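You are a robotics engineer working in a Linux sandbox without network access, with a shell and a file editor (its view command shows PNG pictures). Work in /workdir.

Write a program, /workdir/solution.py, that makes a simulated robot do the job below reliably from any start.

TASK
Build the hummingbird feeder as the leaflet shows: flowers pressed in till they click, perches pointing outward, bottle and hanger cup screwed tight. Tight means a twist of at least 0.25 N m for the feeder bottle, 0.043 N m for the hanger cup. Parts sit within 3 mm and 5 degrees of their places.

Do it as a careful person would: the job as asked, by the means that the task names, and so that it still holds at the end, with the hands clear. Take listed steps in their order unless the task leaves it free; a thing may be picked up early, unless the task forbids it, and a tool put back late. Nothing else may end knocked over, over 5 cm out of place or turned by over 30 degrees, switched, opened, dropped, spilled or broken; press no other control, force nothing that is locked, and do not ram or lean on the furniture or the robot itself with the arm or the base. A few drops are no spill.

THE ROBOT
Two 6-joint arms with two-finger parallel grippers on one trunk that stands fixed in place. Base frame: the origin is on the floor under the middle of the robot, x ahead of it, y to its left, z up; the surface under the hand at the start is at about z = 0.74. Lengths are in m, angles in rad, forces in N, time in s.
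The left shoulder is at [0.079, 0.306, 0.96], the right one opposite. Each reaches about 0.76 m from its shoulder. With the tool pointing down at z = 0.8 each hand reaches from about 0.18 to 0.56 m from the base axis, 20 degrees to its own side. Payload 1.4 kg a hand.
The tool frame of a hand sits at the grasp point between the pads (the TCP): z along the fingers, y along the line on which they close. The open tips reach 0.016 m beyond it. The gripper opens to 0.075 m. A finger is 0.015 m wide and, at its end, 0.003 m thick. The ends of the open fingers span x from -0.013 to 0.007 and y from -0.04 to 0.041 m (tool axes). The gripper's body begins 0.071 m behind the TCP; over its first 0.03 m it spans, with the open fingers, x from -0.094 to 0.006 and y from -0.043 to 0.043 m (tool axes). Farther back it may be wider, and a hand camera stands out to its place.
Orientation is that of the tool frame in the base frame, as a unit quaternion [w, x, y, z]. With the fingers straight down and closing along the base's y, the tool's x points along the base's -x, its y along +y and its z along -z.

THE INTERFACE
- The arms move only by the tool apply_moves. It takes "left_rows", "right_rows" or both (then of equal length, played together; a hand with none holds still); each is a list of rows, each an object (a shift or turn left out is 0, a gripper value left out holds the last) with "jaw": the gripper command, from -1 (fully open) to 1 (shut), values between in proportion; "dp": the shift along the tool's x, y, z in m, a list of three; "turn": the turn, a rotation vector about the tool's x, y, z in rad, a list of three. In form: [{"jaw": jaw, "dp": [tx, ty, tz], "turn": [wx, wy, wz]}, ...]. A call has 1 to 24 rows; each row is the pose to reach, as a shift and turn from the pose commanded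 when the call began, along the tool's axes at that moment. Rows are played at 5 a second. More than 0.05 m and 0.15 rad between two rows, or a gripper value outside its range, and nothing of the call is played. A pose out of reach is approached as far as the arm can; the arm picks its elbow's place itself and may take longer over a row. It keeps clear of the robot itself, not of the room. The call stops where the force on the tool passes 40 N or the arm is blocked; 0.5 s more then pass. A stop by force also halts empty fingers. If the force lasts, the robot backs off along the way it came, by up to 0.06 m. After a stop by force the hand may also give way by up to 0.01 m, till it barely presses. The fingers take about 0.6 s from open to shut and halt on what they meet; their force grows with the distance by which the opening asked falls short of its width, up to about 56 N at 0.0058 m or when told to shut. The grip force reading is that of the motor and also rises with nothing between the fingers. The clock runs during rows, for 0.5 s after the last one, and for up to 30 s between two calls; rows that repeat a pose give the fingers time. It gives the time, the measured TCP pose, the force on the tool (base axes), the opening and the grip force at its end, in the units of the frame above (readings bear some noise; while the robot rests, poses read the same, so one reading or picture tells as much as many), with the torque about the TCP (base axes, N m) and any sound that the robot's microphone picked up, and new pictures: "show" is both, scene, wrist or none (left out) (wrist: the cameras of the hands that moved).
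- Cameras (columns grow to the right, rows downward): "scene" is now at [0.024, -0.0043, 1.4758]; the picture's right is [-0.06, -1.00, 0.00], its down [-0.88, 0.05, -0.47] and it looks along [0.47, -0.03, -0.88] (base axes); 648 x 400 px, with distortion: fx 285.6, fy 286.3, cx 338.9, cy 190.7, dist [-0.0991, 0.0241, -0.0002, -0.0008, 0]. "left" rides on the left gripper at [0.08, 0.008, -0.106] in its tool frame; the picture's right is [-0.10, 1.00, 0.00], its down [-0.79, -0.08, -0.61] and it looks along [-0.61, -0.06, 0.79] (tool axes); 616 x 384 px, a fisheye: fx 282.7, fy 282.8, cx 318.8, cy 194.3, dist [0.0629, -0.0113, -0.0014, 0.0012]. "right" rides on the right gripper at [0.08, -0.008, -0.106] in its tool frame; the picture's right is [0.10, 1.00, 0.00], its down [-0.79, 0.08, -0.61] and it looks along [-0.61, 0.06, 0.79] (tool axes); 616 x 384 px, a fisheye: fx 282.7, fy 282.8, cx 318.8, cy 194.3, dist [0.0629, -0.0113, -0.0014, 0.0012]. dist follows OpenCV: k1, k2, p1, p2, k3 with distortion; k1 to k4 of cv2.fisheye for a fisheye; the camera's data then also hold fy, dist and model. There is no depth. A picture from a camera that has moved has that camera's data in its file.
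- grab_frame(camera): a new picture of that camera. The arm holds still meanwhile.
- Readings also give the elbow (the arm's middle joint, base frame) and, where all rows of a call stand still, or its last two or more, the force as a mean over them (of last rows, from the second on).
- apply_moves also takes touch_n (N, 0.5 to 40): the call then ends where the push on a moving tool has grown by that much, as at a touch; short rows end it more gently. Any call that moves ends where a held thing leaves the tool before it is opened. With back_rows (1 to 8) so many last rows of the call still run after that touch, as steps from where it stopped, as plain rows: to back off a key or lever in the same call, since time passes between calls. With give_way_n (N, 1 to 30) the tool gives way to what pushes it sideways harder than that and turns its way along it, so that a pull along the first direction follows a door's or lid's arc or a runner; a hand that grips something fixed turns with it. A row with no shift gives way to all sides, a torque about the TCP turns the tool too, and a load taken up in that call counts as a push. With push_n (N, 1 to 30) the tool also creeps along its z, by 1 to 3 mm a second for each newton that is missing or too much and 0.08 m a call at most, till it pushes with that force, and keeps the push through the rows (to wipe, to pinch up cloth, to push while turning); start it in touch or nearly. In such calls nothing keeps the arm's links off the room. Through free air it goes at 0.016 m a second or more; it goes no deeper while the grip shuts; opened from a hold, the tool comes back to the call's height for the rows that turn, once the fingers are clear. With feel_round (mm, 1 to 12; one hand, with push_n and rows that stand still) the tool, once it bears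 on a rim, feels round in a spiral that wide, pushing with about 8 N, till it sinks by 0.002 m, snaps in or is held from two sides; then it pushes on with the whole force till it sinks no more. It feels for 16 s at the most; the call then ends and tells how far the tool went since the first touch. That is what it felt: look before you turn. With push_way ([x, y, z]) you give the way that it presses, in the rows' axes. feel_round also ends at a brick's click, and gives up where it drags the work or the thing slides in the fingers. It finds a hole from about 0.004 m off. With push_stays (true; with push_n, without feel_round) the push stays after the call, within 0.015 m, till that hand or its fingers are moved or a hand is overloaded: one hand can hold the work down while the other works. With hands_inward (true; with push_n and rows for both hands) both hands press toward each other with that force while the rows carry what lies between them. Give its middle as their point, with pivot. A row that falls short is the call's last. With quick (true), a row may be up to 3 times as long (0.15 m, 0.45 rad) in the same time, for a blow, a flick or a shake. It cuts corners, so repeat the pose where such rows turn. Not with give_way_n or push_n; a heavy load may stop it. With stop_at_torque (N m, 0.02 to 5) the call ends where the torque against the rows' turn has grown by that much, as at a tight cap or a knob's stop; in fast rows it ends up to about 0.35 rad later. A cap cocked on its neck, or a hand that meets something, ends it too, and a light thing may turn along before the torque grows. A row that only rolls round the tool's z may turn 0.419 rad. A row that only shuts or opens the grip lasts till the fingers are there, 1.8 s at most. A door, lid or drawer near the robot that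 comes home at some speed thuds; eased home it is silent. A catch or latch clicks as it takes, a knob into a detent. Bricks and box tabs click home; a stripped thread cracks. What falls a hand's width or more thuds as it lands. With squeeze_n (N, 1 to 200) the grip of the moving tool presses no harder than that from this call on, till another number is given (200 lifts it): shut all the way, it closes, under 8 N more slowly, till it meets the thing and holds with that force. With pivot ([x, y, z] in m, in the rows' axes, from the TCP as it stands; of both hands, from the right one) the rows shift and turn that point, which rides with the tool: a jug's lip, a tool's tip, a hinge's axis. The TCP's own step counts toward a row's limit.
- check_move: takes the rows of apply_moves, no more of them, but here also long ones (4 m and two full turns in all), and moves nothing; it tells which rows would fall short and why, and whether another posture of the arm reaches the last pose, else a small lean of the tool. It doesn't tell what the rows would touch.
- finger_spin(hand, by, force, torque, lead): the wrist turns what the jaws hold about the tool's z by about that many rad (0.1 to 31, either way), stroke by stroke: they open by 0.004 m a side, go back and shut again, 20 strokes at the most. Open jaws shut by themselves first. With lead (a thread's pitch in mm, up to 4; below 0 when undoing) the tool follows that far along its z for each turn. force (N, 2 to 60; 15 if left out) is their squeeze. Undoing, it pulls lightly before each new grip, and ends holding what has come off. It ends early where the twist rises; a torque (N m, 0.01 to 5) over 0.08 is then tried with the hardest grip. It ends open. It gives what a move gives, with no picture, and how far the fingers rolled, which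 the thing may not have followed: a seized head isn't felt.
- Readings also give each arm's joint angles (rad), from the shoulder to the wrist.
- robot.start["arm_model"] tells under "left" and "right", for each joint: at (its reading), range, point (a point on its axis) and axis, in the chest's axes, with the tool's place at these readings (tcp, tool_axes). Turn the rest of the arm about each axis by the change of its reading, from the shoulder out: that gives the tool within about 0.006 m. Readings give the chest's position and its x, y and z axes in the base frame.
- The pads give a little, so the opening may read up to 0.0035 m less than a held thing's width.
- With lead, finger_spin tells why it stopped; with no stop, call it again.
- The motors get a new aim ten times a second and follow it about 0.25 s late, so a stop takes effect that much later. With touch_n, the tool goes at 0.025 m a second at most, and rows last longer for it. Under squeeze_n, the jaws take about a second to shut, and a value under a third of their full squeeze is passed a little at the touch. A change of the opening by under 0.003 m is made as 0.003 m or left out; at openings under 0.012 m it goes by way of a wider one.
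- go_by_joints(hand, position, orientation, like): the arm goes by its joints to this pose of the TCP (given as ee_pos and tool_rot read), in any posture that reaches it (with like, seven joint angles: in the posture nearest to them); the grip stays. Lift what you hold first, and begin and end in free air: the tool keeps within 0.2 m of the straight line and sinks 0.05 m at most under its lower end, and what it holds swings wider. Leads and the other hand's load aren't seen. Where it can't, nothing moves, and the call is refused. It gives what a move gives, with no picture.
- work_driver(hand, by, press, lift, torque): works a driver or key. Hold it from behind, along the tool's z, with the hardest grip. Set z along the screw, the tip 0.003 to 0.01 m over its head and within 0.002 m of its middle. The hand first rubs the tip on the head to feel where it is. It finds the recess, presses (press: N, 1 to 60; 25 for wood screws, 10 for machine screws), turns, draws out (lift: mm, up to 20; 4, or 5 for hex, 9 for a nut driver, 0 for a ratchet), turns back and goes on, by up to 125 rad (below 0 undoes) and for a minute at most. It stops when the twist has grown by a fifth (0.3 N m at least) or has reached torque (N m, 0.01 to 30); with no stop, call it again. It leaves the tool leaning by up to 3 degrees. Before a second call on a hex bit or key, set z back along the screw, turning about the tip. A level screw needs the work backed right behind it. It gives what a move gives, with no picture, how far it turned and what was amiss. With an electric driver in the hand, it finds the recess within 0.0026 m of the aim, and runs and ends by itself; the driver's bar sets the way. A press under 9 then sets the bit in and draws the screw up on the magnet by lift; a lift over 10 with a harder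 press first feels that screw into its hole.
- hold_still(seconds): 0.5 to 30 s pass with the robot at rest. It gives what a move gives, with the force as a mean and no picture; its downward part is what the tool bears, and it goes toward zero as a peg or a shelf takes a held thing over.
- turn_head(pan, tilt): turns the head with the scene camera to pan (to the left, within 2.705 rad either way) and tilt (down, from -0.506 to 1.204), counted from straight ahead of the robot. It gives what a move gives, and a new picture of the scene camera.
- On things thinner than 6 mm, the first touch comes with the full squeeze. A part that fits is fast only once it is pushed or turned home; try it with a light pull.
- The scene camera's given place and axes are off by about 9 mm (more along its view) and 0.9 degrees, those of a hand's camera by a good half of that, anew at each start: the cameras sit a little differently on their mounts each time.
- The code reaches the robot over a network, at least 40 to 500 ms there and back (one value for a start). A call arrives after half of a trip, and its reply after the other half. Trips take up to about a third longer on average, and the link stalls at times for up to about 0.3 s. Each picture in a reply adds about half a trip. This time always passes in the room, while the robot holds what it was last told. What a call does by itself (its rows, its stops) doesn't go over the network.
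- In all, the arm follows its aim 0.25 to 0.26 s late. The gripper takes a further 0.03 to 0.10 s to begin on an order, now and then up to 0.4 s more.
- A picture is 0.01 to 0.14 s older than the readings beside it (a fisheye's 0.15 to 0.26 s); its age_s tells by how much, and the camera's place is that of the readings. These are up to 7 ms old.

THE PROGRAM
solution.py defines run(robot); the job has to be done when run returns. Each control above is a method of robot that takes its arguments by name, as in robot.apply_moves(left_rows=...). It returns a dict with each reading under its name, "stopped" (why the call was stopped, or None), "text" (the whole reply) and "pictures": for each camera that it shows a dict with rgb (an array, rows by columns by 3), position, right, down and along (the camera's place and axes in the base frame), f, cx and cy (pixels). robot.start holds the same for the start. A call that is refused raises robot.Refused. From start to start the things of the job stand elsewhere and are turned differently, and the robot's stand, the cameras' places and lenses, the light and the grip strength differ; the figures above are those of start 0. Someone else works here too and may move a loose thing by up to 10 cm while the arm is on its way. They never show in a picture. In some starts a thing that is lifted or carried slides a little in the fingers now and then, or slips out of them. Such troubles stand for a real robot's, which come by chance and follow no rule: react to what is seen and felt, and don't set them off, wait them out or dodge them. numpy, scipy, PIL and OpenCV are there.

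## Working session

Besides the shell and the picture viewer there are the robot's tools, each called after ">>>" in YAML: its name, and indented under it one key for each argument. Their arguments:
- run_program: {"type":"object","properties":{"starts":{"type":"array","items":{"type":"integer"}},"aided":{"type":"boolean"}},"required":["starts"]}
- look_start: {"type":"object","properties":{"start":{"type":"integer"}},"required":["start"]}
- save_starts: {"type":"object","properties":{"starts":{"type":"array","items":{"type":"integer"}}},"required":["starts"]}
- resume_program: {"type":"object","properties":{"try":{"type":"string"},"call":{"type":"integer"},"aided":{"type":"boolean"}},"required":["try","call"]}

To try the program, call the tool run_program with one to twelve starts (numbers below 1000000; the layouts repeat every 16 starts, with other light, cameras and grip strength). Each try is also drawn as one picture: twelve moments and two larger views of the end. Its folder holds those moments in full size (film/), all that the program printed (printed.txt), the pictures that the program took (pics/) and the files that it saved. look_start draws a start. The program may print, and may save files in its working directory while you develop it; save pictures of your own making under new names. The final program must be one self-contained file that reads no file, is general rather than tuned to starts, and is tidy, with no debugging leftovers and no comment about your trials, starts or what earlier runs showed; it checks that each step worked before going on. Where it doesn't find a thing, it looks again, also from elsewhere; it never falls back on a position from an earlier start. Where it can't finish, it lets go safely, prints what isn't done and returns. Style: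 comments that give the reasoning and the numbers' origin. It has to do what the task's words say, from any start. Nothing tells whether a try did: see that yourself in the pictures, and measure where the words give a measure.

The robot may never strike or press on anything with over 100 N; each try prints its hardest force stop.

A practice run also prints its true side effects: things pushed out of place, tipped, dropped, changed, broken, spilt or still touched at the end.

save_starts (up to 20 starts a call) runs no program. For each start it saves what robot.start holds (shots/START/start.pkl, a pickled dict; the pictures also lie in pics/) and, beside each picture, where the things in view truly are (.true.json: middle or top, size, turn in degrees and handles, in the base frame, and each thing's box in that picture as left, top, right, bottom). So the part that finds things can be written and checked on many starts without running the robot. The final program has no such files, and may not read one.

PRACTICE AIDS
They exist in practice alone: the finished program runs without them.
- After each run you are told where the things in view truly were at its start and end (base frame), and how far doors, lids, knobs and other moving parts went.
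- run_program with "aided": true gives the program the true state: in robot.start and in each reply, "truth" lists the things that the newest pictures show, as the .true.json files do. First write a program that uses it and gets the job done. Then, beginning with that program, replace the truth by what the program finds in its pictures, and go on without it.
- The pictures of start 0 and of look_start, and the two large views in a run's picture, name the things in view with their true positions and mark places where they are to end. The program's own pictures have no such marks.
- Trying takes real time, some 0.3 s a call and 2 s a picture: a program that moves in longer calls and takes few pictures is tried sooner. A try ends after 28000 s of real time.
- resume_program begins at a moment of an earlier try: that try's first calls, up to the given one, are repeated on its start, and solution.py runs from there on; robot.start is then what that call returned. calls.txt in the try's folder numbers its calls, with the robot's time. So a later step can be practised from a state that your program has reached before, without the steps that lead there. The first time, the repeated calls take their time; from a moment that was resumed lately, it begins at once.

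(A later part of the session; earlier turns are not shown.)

```bash
cd /workdir/dev; cat src/90_job.py; cat wrap.py
```

```text
# ---------------------------------------------------------------- the job

# One part to mount.  seats: its poses on the basin that are all the same place.  mouth: the height over the seat at
# which the two first meet.  inside: a height that it only gets to in its hole.  play: how freely it then sits.
# pushes (N): they rise till it clicks, if it is to click.
Step = namedtuple("Step", "name kind seats mouth inside play pushes clicks thread", defaults=((), False, None))
# turns, pitch: from where it catches to its seat.  grip: the hand's height over the table.  facet: the turn between
# equal grips.  twist (N m): what is asked, and twice the reading's noise.  pushes, squeeze (N): for tightening.
Thread = namedtuple("Thread", "turns pitch grip facet twist pushes squeeze")

SNUG = spread(0.25 * MM, 0.015)
COVER_STEPS = [Step("cover", COVER, shift(z=0.026) @ turn(Z, THIRDS), 0.0126, 0.0035,
                    spread((0.6 * MM, 0.6 * MM, 0.2 * MM), (0.003, 0.003, 0.015)), [6])]
FLOWER_STEPS = [Step(f"flower {k + 1}", FLOWER, turn(Z, angle) @ shift(TUBE_CIRCLE * MM, 0, 0.0195) @ turn(Z, circle(12)),
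                     0.0127, 0.004, SNUG, [8, 13, 18, 23, 28, 35], True) for k, angle in enumerate(THIRDS)]
PERCH_STEPS = [Step(f"perch {k + 1}", PERCH, seat[None], 0.018, 0.009, spread(0.3 * MM, (0.02, 0.02, 0.04)), [8, 14])
               for k, seat in enumerate(PERCH_SEATS)]
BOTTLE_STEPS = [Step("bottle", BOTTLE, shift(z=0.0228) @ turn(Z, circle(12)), 0.0158, 0.0133, spread(0.3 * MM, 0.005),
                     thread=Thread(2.5, 4.3 * MM, 0.135, 45 * DEG, 0.25 + 0.07, [18, 21, 24, 27], 200))]
CUP_STEPS = [Step("hanger cup", CUP, shift(z=0.1588) @ turn(Z, circle(12)), 0.011, 0.008, SNUG,
                  thread=Thread(3, 1.5 * MM, 0.19, 5 * DEG, 0.043 + 0.07, [7, 9, 11], 20))]
# In the leaflet's order, each with how near to a shoulder the basin should stand, and whether it needs room round it.
STAGES = [(COVER_STEPS, 0.48, False), (FLOWER_STEPS, 0.41, True), (PERCH_STEPS, 0.39, True), (BOTTLE_STEPS, 0.41, True), (CUP_STEPS, 0.41, True)]
STEPS = [step for steps, _, _ in STAGES for step in steps]


class Job(Screwing):
    def __init__(self, robot):
        super().__init__(robot)
        self.done, self.silent = {}, []  # the part in each finished step; the steps that have ended without their click

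    def loose(self, kind):
        return [thing for thing in self.things if thing.kind is kind and thing not in self.done.values()]

    def seat_of(self, thing, step):
        """The nearest of a step's seats; where any turn will do, turned as the part is."""
        pose = inverse(self.basin.pose()) @ thing.pose()
        seat = step.seats[angle_between(step.seats, pose).argmin()]
        return self.basin.pose() @ (seat @ turn(Z, heading(inverse(seat) @ pose)) if len(step.seats) > 3 else seat)

    def off_seat(self, thing, step):
        """How a part lies from its seat: how far aside, how much higher, how much turned."""
        miss = inverse(self.seat_of(thing, step)) @ thing.pose()
        return np.linalg.norm(miss[:2, 3]), miss[2, 3], angle_between(miss, np.eye(4))

    def in_mouth(self, thing, step):
        aside, height, angle = self.off_seat(thing, step)
        return thing.known and thing.kind is step.kind and aside < 3.5 * MM and height < step.inside and angle < 12 * DEG

    def in_place(self, thing, step):
        """Within the task's 3 mm and, with a degree to spare, its 5 degrees."""
        aside, height, angle = self.off_seat(thing, step)
        return np.hypot(aside, height) < 3 * MM and angle < 4 * DEG

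    def suppose_seated(self, thing, step):
        """Only the next pictures can tell how far down it has gone."""
        thing.put(self.basin, self.seat_of(thing, step), step.play + spread(3 * MM * Z, 0), SLACK_MOUNTED)

    def seen_seated(self, thing, step, watchers, looks=3):
        """Whether a part is seen on its seat, by these arms or else from other sides.  If no look shows it, it is lost."""
        ways, seen = [], False
        while True:
            if self.watch(watchers, thing) == {self.basin, thing}:
                seen = True
                if self.in_place(thing, step):
                    return True
            if len(ways) == looks:
                if not seen:
                    thing.lose()
                return False
            watchers = [self.nearer(thing.middle())]
            self.post(watchers[0], thing.middle(), ways, without=[thing])
            ways.append(unit(thing.middle() - watchers[0].camera.pose()[:3, 3]))

    def search_seats(self, steps):
        """A part that has been lost from sight may be sitting in a seat."""
        for step in steps:
            things = self.loose(step.kind)
            lost = [thing for thing in things if not thing.known]
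            if lost and not any(self.in_mouth(thing, step) for thing in things):
                self.suppose_seated(lost[0], step)
                try:
                    self.seen_seated(lost[0], step, [], 2)
                except Blocked:
                    lost[0].lose()

    def anchor(self):
        """Mounted parts sit at their seats, but for their play: a cover that has shifted must not mislead."""
        for step in STEPS:
            if step.name in self.done:
                thing = self.done[step.name]
                thing.put(self.basin, self.seat_of(thing, step), step.play, SLACK_MOUNTED)
        self.basin.loosen(spread(1 * MM, (0.002, 0.002, 0.02)))

    def leave_on_basin(self, arm, thing):
        """From now on a mishap must not lift the part: the basin would come along."""
        thing.put(self.basin, thing.pose(), spread(1.5 * MM, 0.04), SLACK_MOUNTED)
        arm.held = None

    def recover(self):
        """After a mishap: empty hands, clear of everything, and lost parts marked as such."""
        for arm in self.arms:
            if arm.held and not arm.gripping():
                arm.held.lose()
                arm.held = None
            elif arm.held and any(self.in_mouth(arm.held, step) for step in STEPS):
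                self.leave_on_basin(arm, arm.held)
        for arm in sorted(self.arms, key=lambda arm: arm.held is not None):
            if arm.held:
                if self.room(arm, arm.q[None])[0] < 0.5 * ROOM:
                    self.move_clear(arm, ((0, LIFT), (BACK / 2, LIFT / 2), (0, LIFT / 3)))
                self.lay_down(arm)
            else:
                if arm.jaw == 0:
                    self.open_up(arm)
                if self.room(arm, arm.q[None])[0] < 0.5 * ROOM:
                    self.back_off(arm)

    def fetch(self, steps):
        """Get a part for one of these steps into a hand; gives that arm."""
        things = self.loose(steps[0].kind)
        goals = self.goals(things[0], np.concatenate([step.seats for step in steps]))
        for attempt in range(5):
            pick = self.plan([thing for thing in things if thing.known], goals)
            if pick is None:
                break
            try:
                self.take(pick)
                return pick.arm
            except (Changed, Blocked):
                self.recover()
            except Failed:
                if pick.thing.parent is None:
                    pick.thing.lose()
                raise
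        raise Failed(f"there is no way to take and mount a {steps[0].kind.name}")

    def set_in(self, steps):
        """Get the fingers on a part that is in the mouth of a seat; gives the arm, the part and the step."""
        self.left.heard = self.right.heard = ""
        for thing, step in ((thing, step) for step in steps for thing in self.loose(step.kind)):
            if self.in_mouth(thing, step):  # left there by a mishap
                for pick in self.all_picks([thing]):
                    if thing.kind.grips.mounts[pick.index]:
                        self.grasp(pick)
                        return pick.arm, thing, step
                raise Failed(f"no hand gets at the {thing.kind.name} in its seat")
        thing, seats = self.fetch(steps).held, np.concatenate([step.seats for step in steps])
        for attempt in range(4):
            arm, seat = self.bring(thing, seats)
            step = min(steps, key=lambda step: np.linalg.norm(step.seats[0, :3, 3] - seat[:3, 3]))
            self.anchor()
            try:
                self.insert(arm, step, seat)
                thing.turned = 0.0
                return arm, thing, step
            except Changed:
                pass
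            except Blocked:
                self.park(self.other(arm))
                if attempt and len(seats) > 1:
                    seats = seats[(seats != seat).any((1, 2))]
        raise Failed(f"the {thing.kind.name} cannot be brought to its seat")

    def press_home(self, arm, thing, step):
        """Tells whether the part has clicked."""
        pose, seat = thing.pose(), self.seat_of(thing, step)
        square = pose @ turn(Z, heading(inverse(pose) @ seat)) @ inverse(pose)  # a peg that is turned in its socket jams
        arm.glide(shift(z=min(seat[2, 3] - pose[2, 3], 0)) @ square @ arm.pose(), 0.003)
        for push in step.pushes:
            if "snap" in arm.heard:
                break
            if push > thing.kind.squeeze:  # the pads hold about as much as they squeeze
                arm.set_jaw(0, squeeze_n=50)
            arm.press(thing.middle(), -push * Z)
        return "snap" in arm.heard

    def mount(self, steps):
        arm, thing, step = self.set_in(steps)
        self.leave_on_basin(arm, thing)
        # The aims lead far ahead of a pushing hand, and the robot would refuse those that come near its other arm.
        self.park(self.other(arm))
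        fast = self.screw(arm, thing, step) if step.thread else self.press_home(arm, thing, step)
        self.open_up(arm)
        self.back_off(arm)
        self.suppose_seated(thing, step)
        if fast:  # a click, or the twist at the thread's end, tells more than any picture
            self.watch([arm], thing)
        else:
            if not self.seen_seated(thing, step, [arm]):
                raise Failed(f"the {thing.kind.name} is not on its seat")
            if step.clicks and self.silent.count(step.name) < 2:  # if it stays silent, it has clicked unheard
                self.silent.append(step.name)
                raise Failed(f"the {thing.kind.name} has not clicked")
        self.done[step.name] = thing

    def work_through(self, steps, reach, apron):
        """These steps, in any order among themselves."""
        mishaps, ready = 0, False
        while True:
            left = [step for step in steps if step.name not in self.done]
            if not left:
                return
            try:
                if not ready:
                    self.recover()
                    self.search_seats(left if mishaps else ())
                    self.search()
                    self.bring_near(reach, apron)
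                    ready = True
                self.mount(left)
                mishaps, self.shunned = 0, ()
            except Failed as mishap:
                print(f"Trying again: {mishap}.")
                mishaps, ready = mishaps + 1, False
                if mishaps == 12:
                    raise
                if mishaps % 3 == 0:
                    self.shunned += (self.basin.pose(),)

    def check_perches(self):
        """They alone sit loosely, so they may have come out since."""
        self.anchor()
        for step in PERCH_STEPS:
            with suppress(Blocked):  # it was seen on its seat before
                if not self.seen_seated(self.done[step.name], step, []):
                    del self.done[step.name]

    def build(self):
        self.calibrate()
        for stage in STAGES:
            self.work_through(*stage)
        self.check_perches()
        self.work_through(*STAGES[2])

    def stand_clear(self):
        for _ in range(3):
            try:
                self.recover()
                return self.park(*self.arms)
            except Failed as mishap:
                print(f"Trying again: {mishap}.")


def run(robot):
    job = Job(robot)
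    try:
        job.build()
    except Failed as mishap:
        print(f"Giving up: {mishap}.")
    job.stand_clear()
    undone = [step.name for step in STEPS if step.name not in job.done]
    print("Not done: " + ", ".join(undone) + "." if undone else "The feeder is built.")
"""dev wrapper: logging, overlays, checkpoints"""
import sys,os,time,pickle,traceback,importlib
sys.path.insert(0,'/workdir/dev')
import build, numpy as np, cv2
import sol
from sol import *
np.set_printoptions(precision=3,suppress=True,linewidth=200)
LOG=open('log.txt','a')
TIM=open('times.txt','a')
def log(*a): print(*a,file=LOG,flush=True)
class Proxy:
    def __init__(s,r): s.r=r;s.n=0;s.start=r.start;s.Refused=r.Refused;s.last=r.start;s.t=0
    def __getattr__(s,k):
        f=getattr(s.r,k)
        def g(**kw):
            s.n+=1;t0=time.time();ts=s.t
            try: r=f(**kw)
            except s.r.Refused as e:
                log(f'[{s.n}] REFUSED',k,e);raise
            if 'time_s' in r: s.t=r['time_s'];s.last=r
            print(s.n,k,len(kw.get('left_rows',kw.get('right_rows',()))),'%.2f %.2f %.1f'%(s.t-ts,time.time()-t0,t0),'/'.join(reversed([fr.name for fr in traceback.extract_stack() if fr.filename.endswith('sol.py')])),file=TIM,flush=True)
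            extra=[l for l in r.get('text','').split('\n') if l and not l.startswith(('time_s','left_','right_','stops so far','chest','head pan','left joints','right joints'))]
            if k!='grab_frame' and not (k=='check_move' and 'short' not in r['text']) and (extra or r.get('stopped')): log(f'[{s.n}] {k}:',' | '.join(extra)[:400])
            return r
        return g
P=None;JOB=None
def overlay(view,bodies_own,others,z=None,size=330):
    U=[view.project(view.outline(sh,p,others+bodies_own)[0]) for sh,p in bodies_own]
    U=np.vstack(U)
    if len(U)<3: U=np.array([[0,0],[600,380.]])
    c=(U.min(0)+U.max(0))/2;h=max(np.ptp(U,axis=0).max()/2+14,25);z=size/2/h
    M=np.array([[z,0,size/2-z*c[0]],[0,z,size/2-z*c[1]]])
    im=cv2.warpAffine(np.clip(view.image*1.25,0,255).astype(np.uint8)[:,:,::-1],M,(size,size),flags=cv2.INTER_CUBIC)
    for p in (U@M[:,:2].T+M[:,2]).round().astype(int): cv2.circle(im,tuple(p.tolist()),0,(255,255,0),2 if z>2.5 else 1)
    return im
def save(name,im,text=''):
    os.makedirs('ov',exist_ok=True);cv2.putText(im,f'{name} {text}',(3,12),0,.42,(255,255,255),1);cv2.imwrite(f'ov/{name}.jpg',im)
def nm(t): return t.kind.name.split()[-1 if t.kind is CUP else 0]+(str(JOB.things.index(t)) if t.kind in(FLOWER,PERCH) else 'B' if t.kind.colour==BOARD else '')
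def ps(M): return '(%.1f %.1f %.1f | yaw %.1f tilt %.1f)'%(*(M[:3,3]*1e3-[0,0,740]),np.degrees(np.arctan2(M[1,0],M[0,0])),np.degrees(np.arccos(np.clip(M[2,2],-1,1))))
def tw(t): return '[%.1f %.1f %.1f mm %.1f %.1f %.1f deg]'%(*(t[:3]*1e3),*np.degrees(t[3:]))
FITS=[]
_fi=Fit.__init__
def fi(s,*a): _fi(s,*a);FITS.append(s)
Fit.__init__=fi
def cam(view): return 'S' if view.camera is JOB.head else 'L' if view.camera is JOB.left.camera else 'R'
_ob=Scene.observe
def ob(s,view,thing,reach=0.13):
    FITS.clear();before=inverse(view.camera.pose())@thing.pose();v0=thing.value;t=time.time()
    ok=_ob(s,view,thing,reach)
    after=inverse(view.camera.pose())@thing.pose();d=to_twist(inverse(before)@after)
    sup=' '.join('%.2f'%f.support for f in FITS)
    log(f'[{P.n}] obs {cam(view)} {nm(thing)} {"ok" if ok else "NO"} sup {sup} n {FITS[0].count[1]:.0f} rel {tw(d)} own {np.linalg.norm(v0[:3,3]-thing.value[:3,3])*1e3:.1f} {time.time()-t:.1f}s')
    if reach or not ok:
        fam=s.family(thing);save(f'{P.n:04d}{cam(view)}_{nm(thing)}',overlay(view,[(m.shape,m.pose()) for m in fam],s.bodies(fam)),('ok ' if ok else 'NO ')+'%.2f'%max(f.support for f in FITS))
    return ok
Scene.observe=ob
_sf=Scene.see_fingers
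def sf(s,arm,view):
    FITS.clear();b=arm.camera.value;ok=_sf(s,arm,view)
    log(f'[{P.n}] fingers {cam(view)} sup {max(f.support for f in FITS):.2f} cam {tw(to_twist(inverse(b)@arm.camera.value))}')
    save(f'{P.n:04d}{cam(view)}_fingers',overlay(view,[(fingers_shape(arm.width),arm.pose())],[]));return ok
Scene.see_fingers=sf
J=[]
_ju=Scene.judge
def ju(s,*a):
    r=_ju(s,*a);J.append(r[0]);return r
Scene.judge=ju
_id=Scene.identify
def idn(s,views,place,things):
    J.clear();t=time.time();th=_id(s,views,place,things)
    log(f'[{P.n}] IDENT at {place[:2]} ->',nm(th)+ps(th.pose()) if th else None,np.round(sorted(J)[::-1][:6],2),f'{time.time()-t:.1f}s')
    for k,v in enumerate(views[-2:]):
        if th: save(f'{P.n:04d}id{k}_{nm(th)}',overlay(v,[(th.shape,th.pose())],s.bodies([th])),'%.2f'%max(J))
        else: save(f'{P.n:04d}id{k}_none',overlay(v,[(things[0].shape,shift(*place))],[]),'%.2f'%max(J))
    return th
Scene.identify=idn
REC=open('rec.pkl','ab')
_up=Scene.update
def up(s,view,nodes,fit):
    if view.camera is not s.head:
        arm=s.left if view.camera is s.left.camera else s.right;own=adjoint(fit.measured[0]);H=own.T@fit.terms[0][0]@own
        pickle.dump(dict(n=P.n,side=arm.side,q=arm.q,aim=arm.aim,play=arm.joints.play,width=arm.width,thing=nm(nodes[0]) if isinstance(nodes[0],Thing) else 'fingers',
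            rel=inverse(view.pose)@fit.pose,H=H,sup=fit.support,world=fit.pose,mount=arm.camera.value,parent=nodes[0].parent is not None),REC);REC.flush()
    _up(s,view,nodes,fit)
Scene.update=up
_F=Failed.__init__
def finit(s,*a):
    _F(s,*a);log(f'[{P.n if P else 0}] FAILED',*a)
    if JOB is not None and isinstance(P,Proxy): os.makedirs('ck',exist_ok=True);dump()
def dump(): Pk(open(f'ck/{P.n}.pkl','wb')).dump({k:v for k,v in JOB.__dict__.items() if k not in('calibrate','choices')})
Failed.__init__=finit
class Pk(pickle.Pickler):
    def persistent_id(s,o):
        if isinstance(o,Proxy): return 'robot'
        return IDS.get(id(o))
class Un(pickle.Unpickler):
    def persistent_load(s,k): return P if k=='robot' else OBJ[k]
OBJ={k:v for k,v in vars(sol).items() if isinstance(v,Kind) or k.startswith('SLACK')}
OBJ.update({f'B{(i+1)%3}':b for i,b in enumerate(BOARDS)});OBJ.update({k+'.shape':v.shape for k,v in list(OBJ.items()) if isinstance(v,Kind)})
IDS={id(v):k for k,v in OBJ.items()}
def checkpoint(tag):
    os.makedirs('ck',exist_ok=True);dump();log(f'[{P.n}] CHECKPOINT {tag} t={P.t:.0f} cpu={time.process_time():.0f}')
def restore(path,cls):
    global JOB
    JOB=cls.__new__(cls);JOB.__dict__.update(Un(open(path,'rb')).load())
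    for t in JOB.things: t.failed=[f for f in getattr(t,'failed',[]) if isinstance(f,Pick)]
    for a in JOB.arms:
        if not hasattr(a,"force"): a.force=np.zeros(3);a.twist=0.
        if not hasattr(a,"grip"): a.grip=None
    if not hasattr(JOB,'parts'): JOB.parts=JOB.things[:10];JOB.boards=JOB.things[10:]
    if not hasattr(JOB,'mounter'): JOB.mounter=JOB.left
    if not hasattr(JOB,'silent'): JOB.silent=[]
    for t in JOB.things: t.turned=getattr(t,'turned',0.)
    return JOB
def begin(robot,cls,resume=None):
    global P,JOB
    P=Proxy(robot)
    if resume:
        P.n=int(os.path.basename(resume)[:-4]);return restore(resume,cls)
    JOB=cls(P);return JOB
def state():
    for t in JOB.things:
        if t.known: log('  ',nm(t),ps(t.pose()),'mid',t.middle())
        else: log('  ',nm(t),'unknown')

_se=Arm.settle
def se(s,held,target,allowed,tries=4):
    n=P.n;m0=to_twist(inverse(s.pose()@held)@target);ok=_se(s,held,target,allowed,tries)
    ok=abs(to_twist(inverse(s.pose()@held)@target)/allowed).max()<1
    log(f'[{P.n}] settle {s.side[0]} {"ok" if ok else "NO"} {P.n-n} {tw(m0)} -> {tw(to_twist(inverse(s.pose()@held)@target))}');return ok
Arm.settle=se
def traced(cls,name,before=None,after=None):
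    f=getattr(cls,name)
    def g(s,*a,**k):
        if before: log(f'[{P.n}] >{name}',before(s,*a,**k))
        r=f(s,*a,**k)
        if after: log(f'[{P.n}] <{name}',after(s,r,*a,**k))
        return r
    setattr(cls,name,g)
def gr(t,k):
    g=t.kind.grips;return f'k{k} w{g.widths[k]*1e3:.0f} at {g.poses[k][:3,3]*1e3} z {g.poses[k][:3,2]}'
traced(Handling,'grasp',lambda s,p:f'{p.arm.side} {nm(p.thing)} {ps(p.thing.pose())} {gr(p.thing,p.index)} open {p.opening*1e3:.0f} tilt {np.degrees(np.arccos(-(p.thing.pose()@p.grip)[2,2])):.0f} c {p.cost:.1f}')
traced(Handling,'take',None,lambda s,r,p:(checkpoint('held0'),f'width {p.arm.width*1e3:.1f} grip off {tw(to_twist(p.thing.value@p.grip))}')[1])
traced(Handling,'hand_over',lambda s,a,k,p:f'{a.side} {gr(a.held,k)} at {ps(a.read_pose(p))}',lambda s,r,a,k,p:f'width {s.other(a).width*1e3:.1f} grip off {tw(to_twist(s.other(a).held.value@s.other(a).held.kind.grips.poses[k]))}')
traced(Handling,'insert',lambda s,a,step,seat:f'{a.side} seat {seat[:3,3]*1e3} basin {ps(s.basin.pose())}')
traced(Handling,'watch',None,lambda s,r,arms,t:f'{len(r)}/{len(arms)} in base {ps(shift(z=.74)@inverse(s.basin.pose())@t.pose())} sd {tw(np.sqrt(np.abs(np.diag(s.doubt(t,s.basin)))))} F {arms and arms[0].force[2]}')
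traced(Arm,'press',None,lambda s,r,p,f:f'{f} z {s.pose()[2,3]*1e3-740:.1f} F {P.last[s.side+"_force"]} w {s.width*1e3:.1f}')
FR=open('fr.pkl','ab')
_pl=Arm.play
def pl(s,aims,**o):
    q0,a0=s.q,s.aim
    try: _pl(s,aims,**o)
    finally: pickle.dump(dict(n=P.n,side=s.side,q0=q0,a0=a0,aims=np.array(aims),q=s.q,held=s.held and s.held.kind.name,F=P.last[s.side+'_force'],M=P.last[s.side+'_moment']),FR);FR.flush()
Arm.play=pl
traced(Handling,'lay_down',lambda s,a:f'{a.side} {nm(a.held)}')
traced(Job,'mount',None,lambda s,r,st:checkpoint('mounted '+list(s.done)[-1]))
traced(Job,'fetch',None,lambda s,r,st:checkpoint('held '+nm(r.held)))
traced(Sliding,'plan_slide',None,lambda s,r,reach,ap:f'{ps(s.basin.pose())} unease {s.unease(s.basin.pose()[None],reach,ap)[0]:.1f} edge {s.edge:.3f} '+(f'-> {ps(r[1][-1])} {s.unease(r[1][-1:],reach,ap)[0]:.1f}' if r else 'none'))

traced(Arm,'take_aim',lambda s:f'{s.side} lag {((s.aim-s.q-s.lead(0))*1e3).round(0)} F {s.force}')
traced(Arm,'load',None,lambda s,r:f'{r}')
traced(Screwing,'sweep',None,lambda s,r,a,h:f'{np.degrees(r)} at {h*1e3:.1f}')
traced(Screwing,'turn_down',None,lambda s,r,a,ang,push:f'{np.degrees(ang):.0f} -> {np.degrees(r):.1f} push {push:.0f} z {s.height_of(a)*1e3:.1f} F {a.force} Mz {a.twist} w {a.width*1e3:.1f}')
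traced(Screwing,'screw',lambda s,a,t,st:(checkpoint('screw '+nm(t)),f'{a.side} basin {ps(s.basin.pose())}')[1],lambda s,r,a,t,st:f'{r} turned {np.degrees(t.turned):.0f}')
traced(Job,'work_through',lambda s,st,*a:(checkpoint('stage '+st[0].name),'')[1])
traced(Planner,'plan',None,lambda s,r,*a:'' if r else 'NONE')
traced(Motion,'route',None,lambda s,r,a,*k:f'{a.side} '+('NONE' if r is None else f'{len(r)}')) if 0 else 0
_ip=Job.in_place
def ip(s,t,st):
    a,h,g=s.off_seat(t,st);log(f'[{P.n}] in_place {st.name} aside {a*1e3:.1f} height {h*1e3:.1f} angle {np.degrees(g):.1f}');return _ip(s,t,st)
Job.in_place=ip
def full(robot,ck=None,first=None):
    t0=time.time();job=begin(robot,Job,ck)
    try:
        try:
            if first: first(job)
            if ck: job.calibrate=lambda:None
            job.build()
        except Failed as m: print('Giving up',m)
        job.__dict__.pop('calibrate',None)
        job.stand_clear()
    except Exception:
        log(traceback.format_exc());print('EXC')
    state();print('undone',[s.name for s in STEPS if s.name not in job.done],f'real {time.time()-t0:.0f} cpu {time.process_time():.0f}')

traced(Handling,'plunge',None,lambda s,r,a,st,seat:f'aim {(seat[:3,3]*1e3).round(1)} at {(s.over(a.held,seat)*1e3).round(1)} mouth {st.mouth*1e3:.1f} F {a.force}')
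```

```bash
cd /workdir/dev; cat src/85_handling.py
```

```text
# ---------------------------------------------------------------- taking, handing over, inserting

FOR_GRIP = spread((1.2 * MM, 0.8 * MM, 1.2 * MM), 0.04)  # allowed misses, along and about the tool's axes
FOR_FIT = spread((0.6 * MM, 0.6 * MM, 1.5 * MM), (0.02, 0.02, 0.012))  # and a part's, over its hole
COAXING = 4  # N: enough for a chamfer to take hold, too little to tilt a part in the fingers


class Hole:
    """Where a hole's mouth truly is, from where it is seen, as weighted guesses.

    One camera is least sure of the depth along its line of sight.  So the height at which a part
    meets the rim also tells to which side the hole lies.
    """
    CATCH = 1.5 * MM  # the chamfers draw a part in from this far

    def __init__(self, chance, sight):
        self.places = chance.standard_t(5, (600, 3)) * [1.1 * MM, 1.1 * MM, 0.7 * MM] + chance.normal(0, 2 * MM, (600, 1)) * sight
        self.odds, self.guess = np.ones(len(self.places)), np.zeros(2)

    def missed(self, touch):
        flat = self.places[:, :2]
        self.odds *= 0.15 + ramp(np.linalg.norm(flat - touch[:2], axis=1), 0.6 * self.CATCH, 1.4 * self.CATCH)
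        self.odds *= 0.3 + np.exp(-((self.places[:, 2] - touch[2]) / (1.7 * MM)) ** 2)
        self.guess = flat[((np.linalg.norm(flat[:, None] - flat, axis=2) < self.CATCH) @ self.odds).argmax()]


class Handling(Planner):
    def sight(self, arm, thing):
        """A new view of a thing.  If it does not show from here, the arm looks from elsewhere and comes back."""
        posture, ways = arm.q, []
        while not self.observe(arm.view(), thing):
            ways.append(unit(thing.middle() - arm.camera.pose()[:3, 3]))
            if len(ways) == 3:
                raise Failed(f"the {arm.side} camera does not find the {thing.kind.name}")
            self.post(arm, thing.middle(), ways, without=[thing])
        if ways:
            self.go(arm, posture)

    def reach_for(self, arm, thing, grip, opening):
        """Bring the open fingers round a thing, looking at it on the way."""
        planned = thing.pose() @ grip
        arm.set_jaw(opening)
        before, there = arm.solve(along(planned, [BACK, -0.003]))
        self.go(arm, before, [there])
        self.sight(arm, thing)
        for back in (0.018, 0):
            target = thing.pose() @ grip
            leave = 1 if thing.parent is None and thing.kind is not BOTTLE else 2  # loose parts lie in tight spots
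            if np.linalg.norm(target[:3, 3] - planned[:3, 3]) > leave * 6 * MM or angle_between(target, planned) > leave * 0.12:
                raise Changed(f"the {thing.kind.name} is not where it was")
            arm.glide(target @ shift(z=-back))
            arm.settle(np.eye(4), target @ shift(z=-back), FOR_GRIP, 2 if back else 5)
            if np.linalg.norm((arm.pose() @ shift(z=back) - target)[:3, 3]) > 4 * MM:
                raise Failed(f"the {arm.side} hand does not get to the {thing.kind.name}")
            if back:
                self.observe(arm.view(), thing)

    def move_clear(self, arm, ways):
        """The first that the arm can do of these moves (back along the fingers, upward)."""
        for back, up in ways:
            pose = shift(z=up) @ arm.pose() @ shift(z=-back)
            if leeway(arm.line_to(pose, 4)).min() > 0:
                return arm.glide(pose, 0.005)

    def back_off(self, arm):
        self.move_clear(arm, ((BACK, 0), (BACK / 2, LIFT / 2), (0, LIFT), (BACK / 3, 0)))

    def close_on(self, arm, thing, width):
        arm.relax()
        arm.set_jaw(0, squeeze_n=thing.kind.squeeze)
        arm.span = width
        if not arm.gripping() or arm.width > 1.1 * width + 2.5 * MM:  # over its corners a part is up to a tenth wider
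            raise Failed(f"the {arm.side} fingers have not closed on the {thing.kind.name}")

    def hold(self, arm, thing, grip):
        thing.put(arm.hand, thing.pose(), spread((1 * MM, 2 * MM, 1 * MM), 0.08), SLACK_HELD)
        arm.held, arm.grip = thing, grip

    def open_up(self, arm):
        """Open a little; first the springs are unwound, or the hand would jump."""
        arm.relax()
        arm.set_jaw(max(arm.span, arm.width) + 8 * MM)
        arm.held = None

    def grasp(self, pick):
        """Close a hand on a thing.  A pick that fails is remembered, so that others are tried first."""
        try:
            self.make_room(pick.arm, pick.thing.middle())
            self.reach_for(pick.arm, pick.thing, pick.grip, pick.opening)
            self.close_on(pick.arm, pick.thing, pick.width)
        except Failed as mishap:
            if not isinstance(mishap, Changed):
                pick.thing.failed.append(pick)
            raise

    def take(self, pick):
        self.grasp(pick)
        self.hold(pick.arm, pick.thing, pick.index)
        pick.arm.glide(lift_off(pick.thing) @ pick.arm.pose(), 0.005)
        self.observe(pick.arm.view(), pick.thing)

    def hand_over(self, giver, k, posture):
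        thing, taker = giver.held, self.other(giver)
        grips = thing.kind.grips
        self.park(taker)
        self.go(giver, posture)
        self.observe(giver.view(), thing)
        giver.hand.loosen(spread(2.5 * MM, 0.015))  # the two arms were only calibrated against each other near the table
        self.reach_for(taker, thing, grips.poses[k], grips.widths[k] + 11 * MM)
        self.close_on(taker, thing, grips.widths[k])
        self.hold(taker, thing, k)
        self.open_up(giver)
        self.back_off(giver)
        self.observe(taker.view(), thing)

    def bring(self, thing, seats):
        """Hand a held part over until a hand can mount it; gives that arm and the seat."""
        goals = self.goals(thing, seats)
        for _ in range(4):
            arm = self.left if self.left.held is thing else self.right
            grip, cost, seat = inverse(thing.value), np.inf, None
            if thing.kind.grips.mounts[arm.grip]:
                (cost,), (seat,) = self.puts(arm, thing, grip[None], np.array([arm.span]), seats)
                goals[arm][arm.grip] = cost  # as it truly sits in the fingers; or it would be handed to and fro
            for depth in (1, 2):
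                other_cost, k, posture = self.onward(arm, thing, grip, arm.span, goals, depth)
                if np.isfinite(min(cost, other_cost)):
                    break
            else:
                break
            if cost < other_cost + 1:
                return arm, seat
            self.hand_over(arm, k, posture)
        raise Failed(f"no hand can mount the {thing.kind.name} as it is held")

    def lay_down(self, arm):
        """Put the held part on a free spot of the table, as low-lying as the grip allows."""
        thing = arm.held
        spots = combos(shift(self.edge + np.array([0.08, 0.14, 0.2])), shift(y=np.arange(-0.42, 0.43, 0.06)))
        spots = spots[self.clearance(spots[:, None, :3, 3] + [0, 0, TABLE + 0.02], thing.shape.radius, table=False) > 0.9 * ROOM]
        turns = combos(turn(Z, circle(8)), turn(Y, np.array([0, -30, 30, -60]) * DEG), turn(X, np.array([0, -30, 30]) * DEG), DOWN, thing.value)
        points = apply(turns, thing.shape.skin(8 * MM)[0])
        middles, heights = points.mean(1), points[..., 2].min(1)
        parts = combos(spots, shift(-middles[:, 0], -middles[:, 1], TABLE + 2 * MM - heights) @ turns)
        hands = parts @ inverse(thing.value)
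        postures = arm.solve(np.concatenate([along(hands, [0, BACK]), (shift(z=LIFT) @ hands)[:, None]], 1))
        costs = (awkwardness(postures, ROOM) + np.tile(middles[:, 2] - heights, len(spots)) / 0.004 + hands[:, 2, 2]
                 + np.linalg.norm(hands[:, :3, 3] - [0.36, -0.2 * self.mounter.sign, TABLE], axis=1) / 0.1
                 + self.chance.uniform(0, 0.5, len(hands)))
        self.park(self.other(arm))
        clear = (k for k in np.argsort(costs)[:min(600, np.isfinite(costs).sum())]
                 if self.hand_clearance(arm, postures[k][None], np.array([arm.span + 8 * MM]), [thing])[0] > 3 * MM)
        for k in islice(clear, 12):
            corners = self.route(arm, postures[k, 2])
            if corners:
                arm.travel(corners)
                arm.glide(hands[k], 0.005)
                self.open_up(arm)
                thing.lose()  # it may tumble
                return self.back_off(arm)
        raise Failed(f"there is no room to lay the {thing.kind.name} down")

    def watch(self, arms, thing):
        """Views of a part and the basin from these arms; gives those of the two that were seen.

        Only the first arm, which is near, is trusted to find the part afresh.
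        """
        views = [(arm.view(), MOVED if arm is arms[0] else 0) for arm in arms]
        return {one for view, reach in views for one, far in ((self.basin, MOVED), (thing, reach)) if self.observe(view, one, far)}

    def spot(self, arm, point, ways):
        """Post the other arm's camera across these lines of sight, where it can, and add its own to them.

        Gives the arms that see.
        """
        other = self.other(arm)
        try:
            self.post(other, point, ways, 0.2, without=self.family(self.basin))
        except Blocked:
            return [arm]
        ways.append(unit(point - other.camera.pose()[:3, 3]))
        return [arm, other]

    def over(self, thing, seat):
        """Where a part is, in the frame of a seat on the basin."""
        return (inverse(self.basin.pose() @ seat) @ thing.pose())[:3, 3]

    def plunge(self, arm, step, seat):
        """Down through the mouth; where the part stops, a light push lets its chamfer centre it."""
        thing = arm.held
        for height in np.arange(step.mouth - 0.007, step.inside - 0.008, -0.006):
            arm.glide(self.basin.pose() @ seat @ shift(z=height) @ inverse(thing.value), 0.003)
            if self.over(thing, seat)[2] > max(height + 0.002, step.inside):
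                arm.press(thing.middle(), -COAXING * Z)
            if not step.inside < self.over(thing, seat)[2] < height + 0.002:
                return

    def insert(self, arm, step, seat):
        """Get the held part into the mouth of its seat on the basin, trying round the place that the pictures show."""
        thing, planned = arm.held, self.basin.pose()
        mouth = planned @ seat @ shift(z=step.mouth)

        def look(watchers):
            seen = self.watch(watchers, thing)
            if not arm.gripping():
                raise Failed(f"the {thing.kind.name} has slipped out of the fingers")
            if np.linalg.norm(self.basin.pose()[:3, 3] - planned[:3, 3]) > 0.02 or angle_between(self.basin.pose(), planned) > 0.25:
                raise Changed("the basin is not where it was")
            return seen

        self.make_room(arm, self.basin.middle())
        above, pressed = arm.solve(mouth @ shift(z=[0.018, -0.015 - step.mouth]) @ inverse(thing.value))
        self.go(arm, above, [pressed])
        watchers, ways = [arm], [unit(mouth[:3, 3] - arm.camera.pose()[:3, 3])]
        seen = look(watchers)
        # The bottle and the cup hide their ends from their own hand's camera, and the cover may hide the basin.
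        for count in range(3):
            if self.basin not in seen or (thing.kind.screwed and count < 2):
                watchers = self.spot(arm, mouth[:3, 3] + 0.01 * Z, ways)
                seen |= look(watchers)
        if self.basin not in seen:
            raise Failed("neither camera finds the basin")
        hole = Hole(self.chance, ways[0] @ mouth[:3, :3] * (len(watchers) == 1))
        for attempt in range(14):
            if attempt % 5 == 4:
                watchers = self.spot(arm, mouth[:3, 3] + 0.01 * Z, ways)
            aimed = seat @ shift(*hole.guess)
            arm.glide(self.basin.pose() @ aimed @ shift(z=step.mouth + 0.005) @ inverse(thing.value), 0.005)
            look(watchers)
            arm.settle(thing.value, self.basin.pose() @ aimed @ shift(z=step.mouth + 0.003), FOR_FIT, 3)
            self.plunge(arm, step, aimed)
            look(watchers)
            place, down = self.over(thing, seat), arm.pose()
            if "snap" in arm.heard or (place[2] < step.inside and np.hypot(*place[:2]) < 5 * MM):
                return
            if place[2] > step.mouth + 0.009:
                raise Failed(f"something is in the way of the {thing.kind.name}")
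            hole.missed(place - step.mouth * Z)
            arm.glide(shift(z=step.mouth + 0.007 - place[2]) @ down, 0.005)
            if thing.kind.screwed and arm.load() > thing.kind.weight + 0.6 * BASIN.weight:  # the thread had caught after all
                return arm.glide(down, 0.003)
        raise Failed(f"the {thing.kind.name} does not go into its seat")
```

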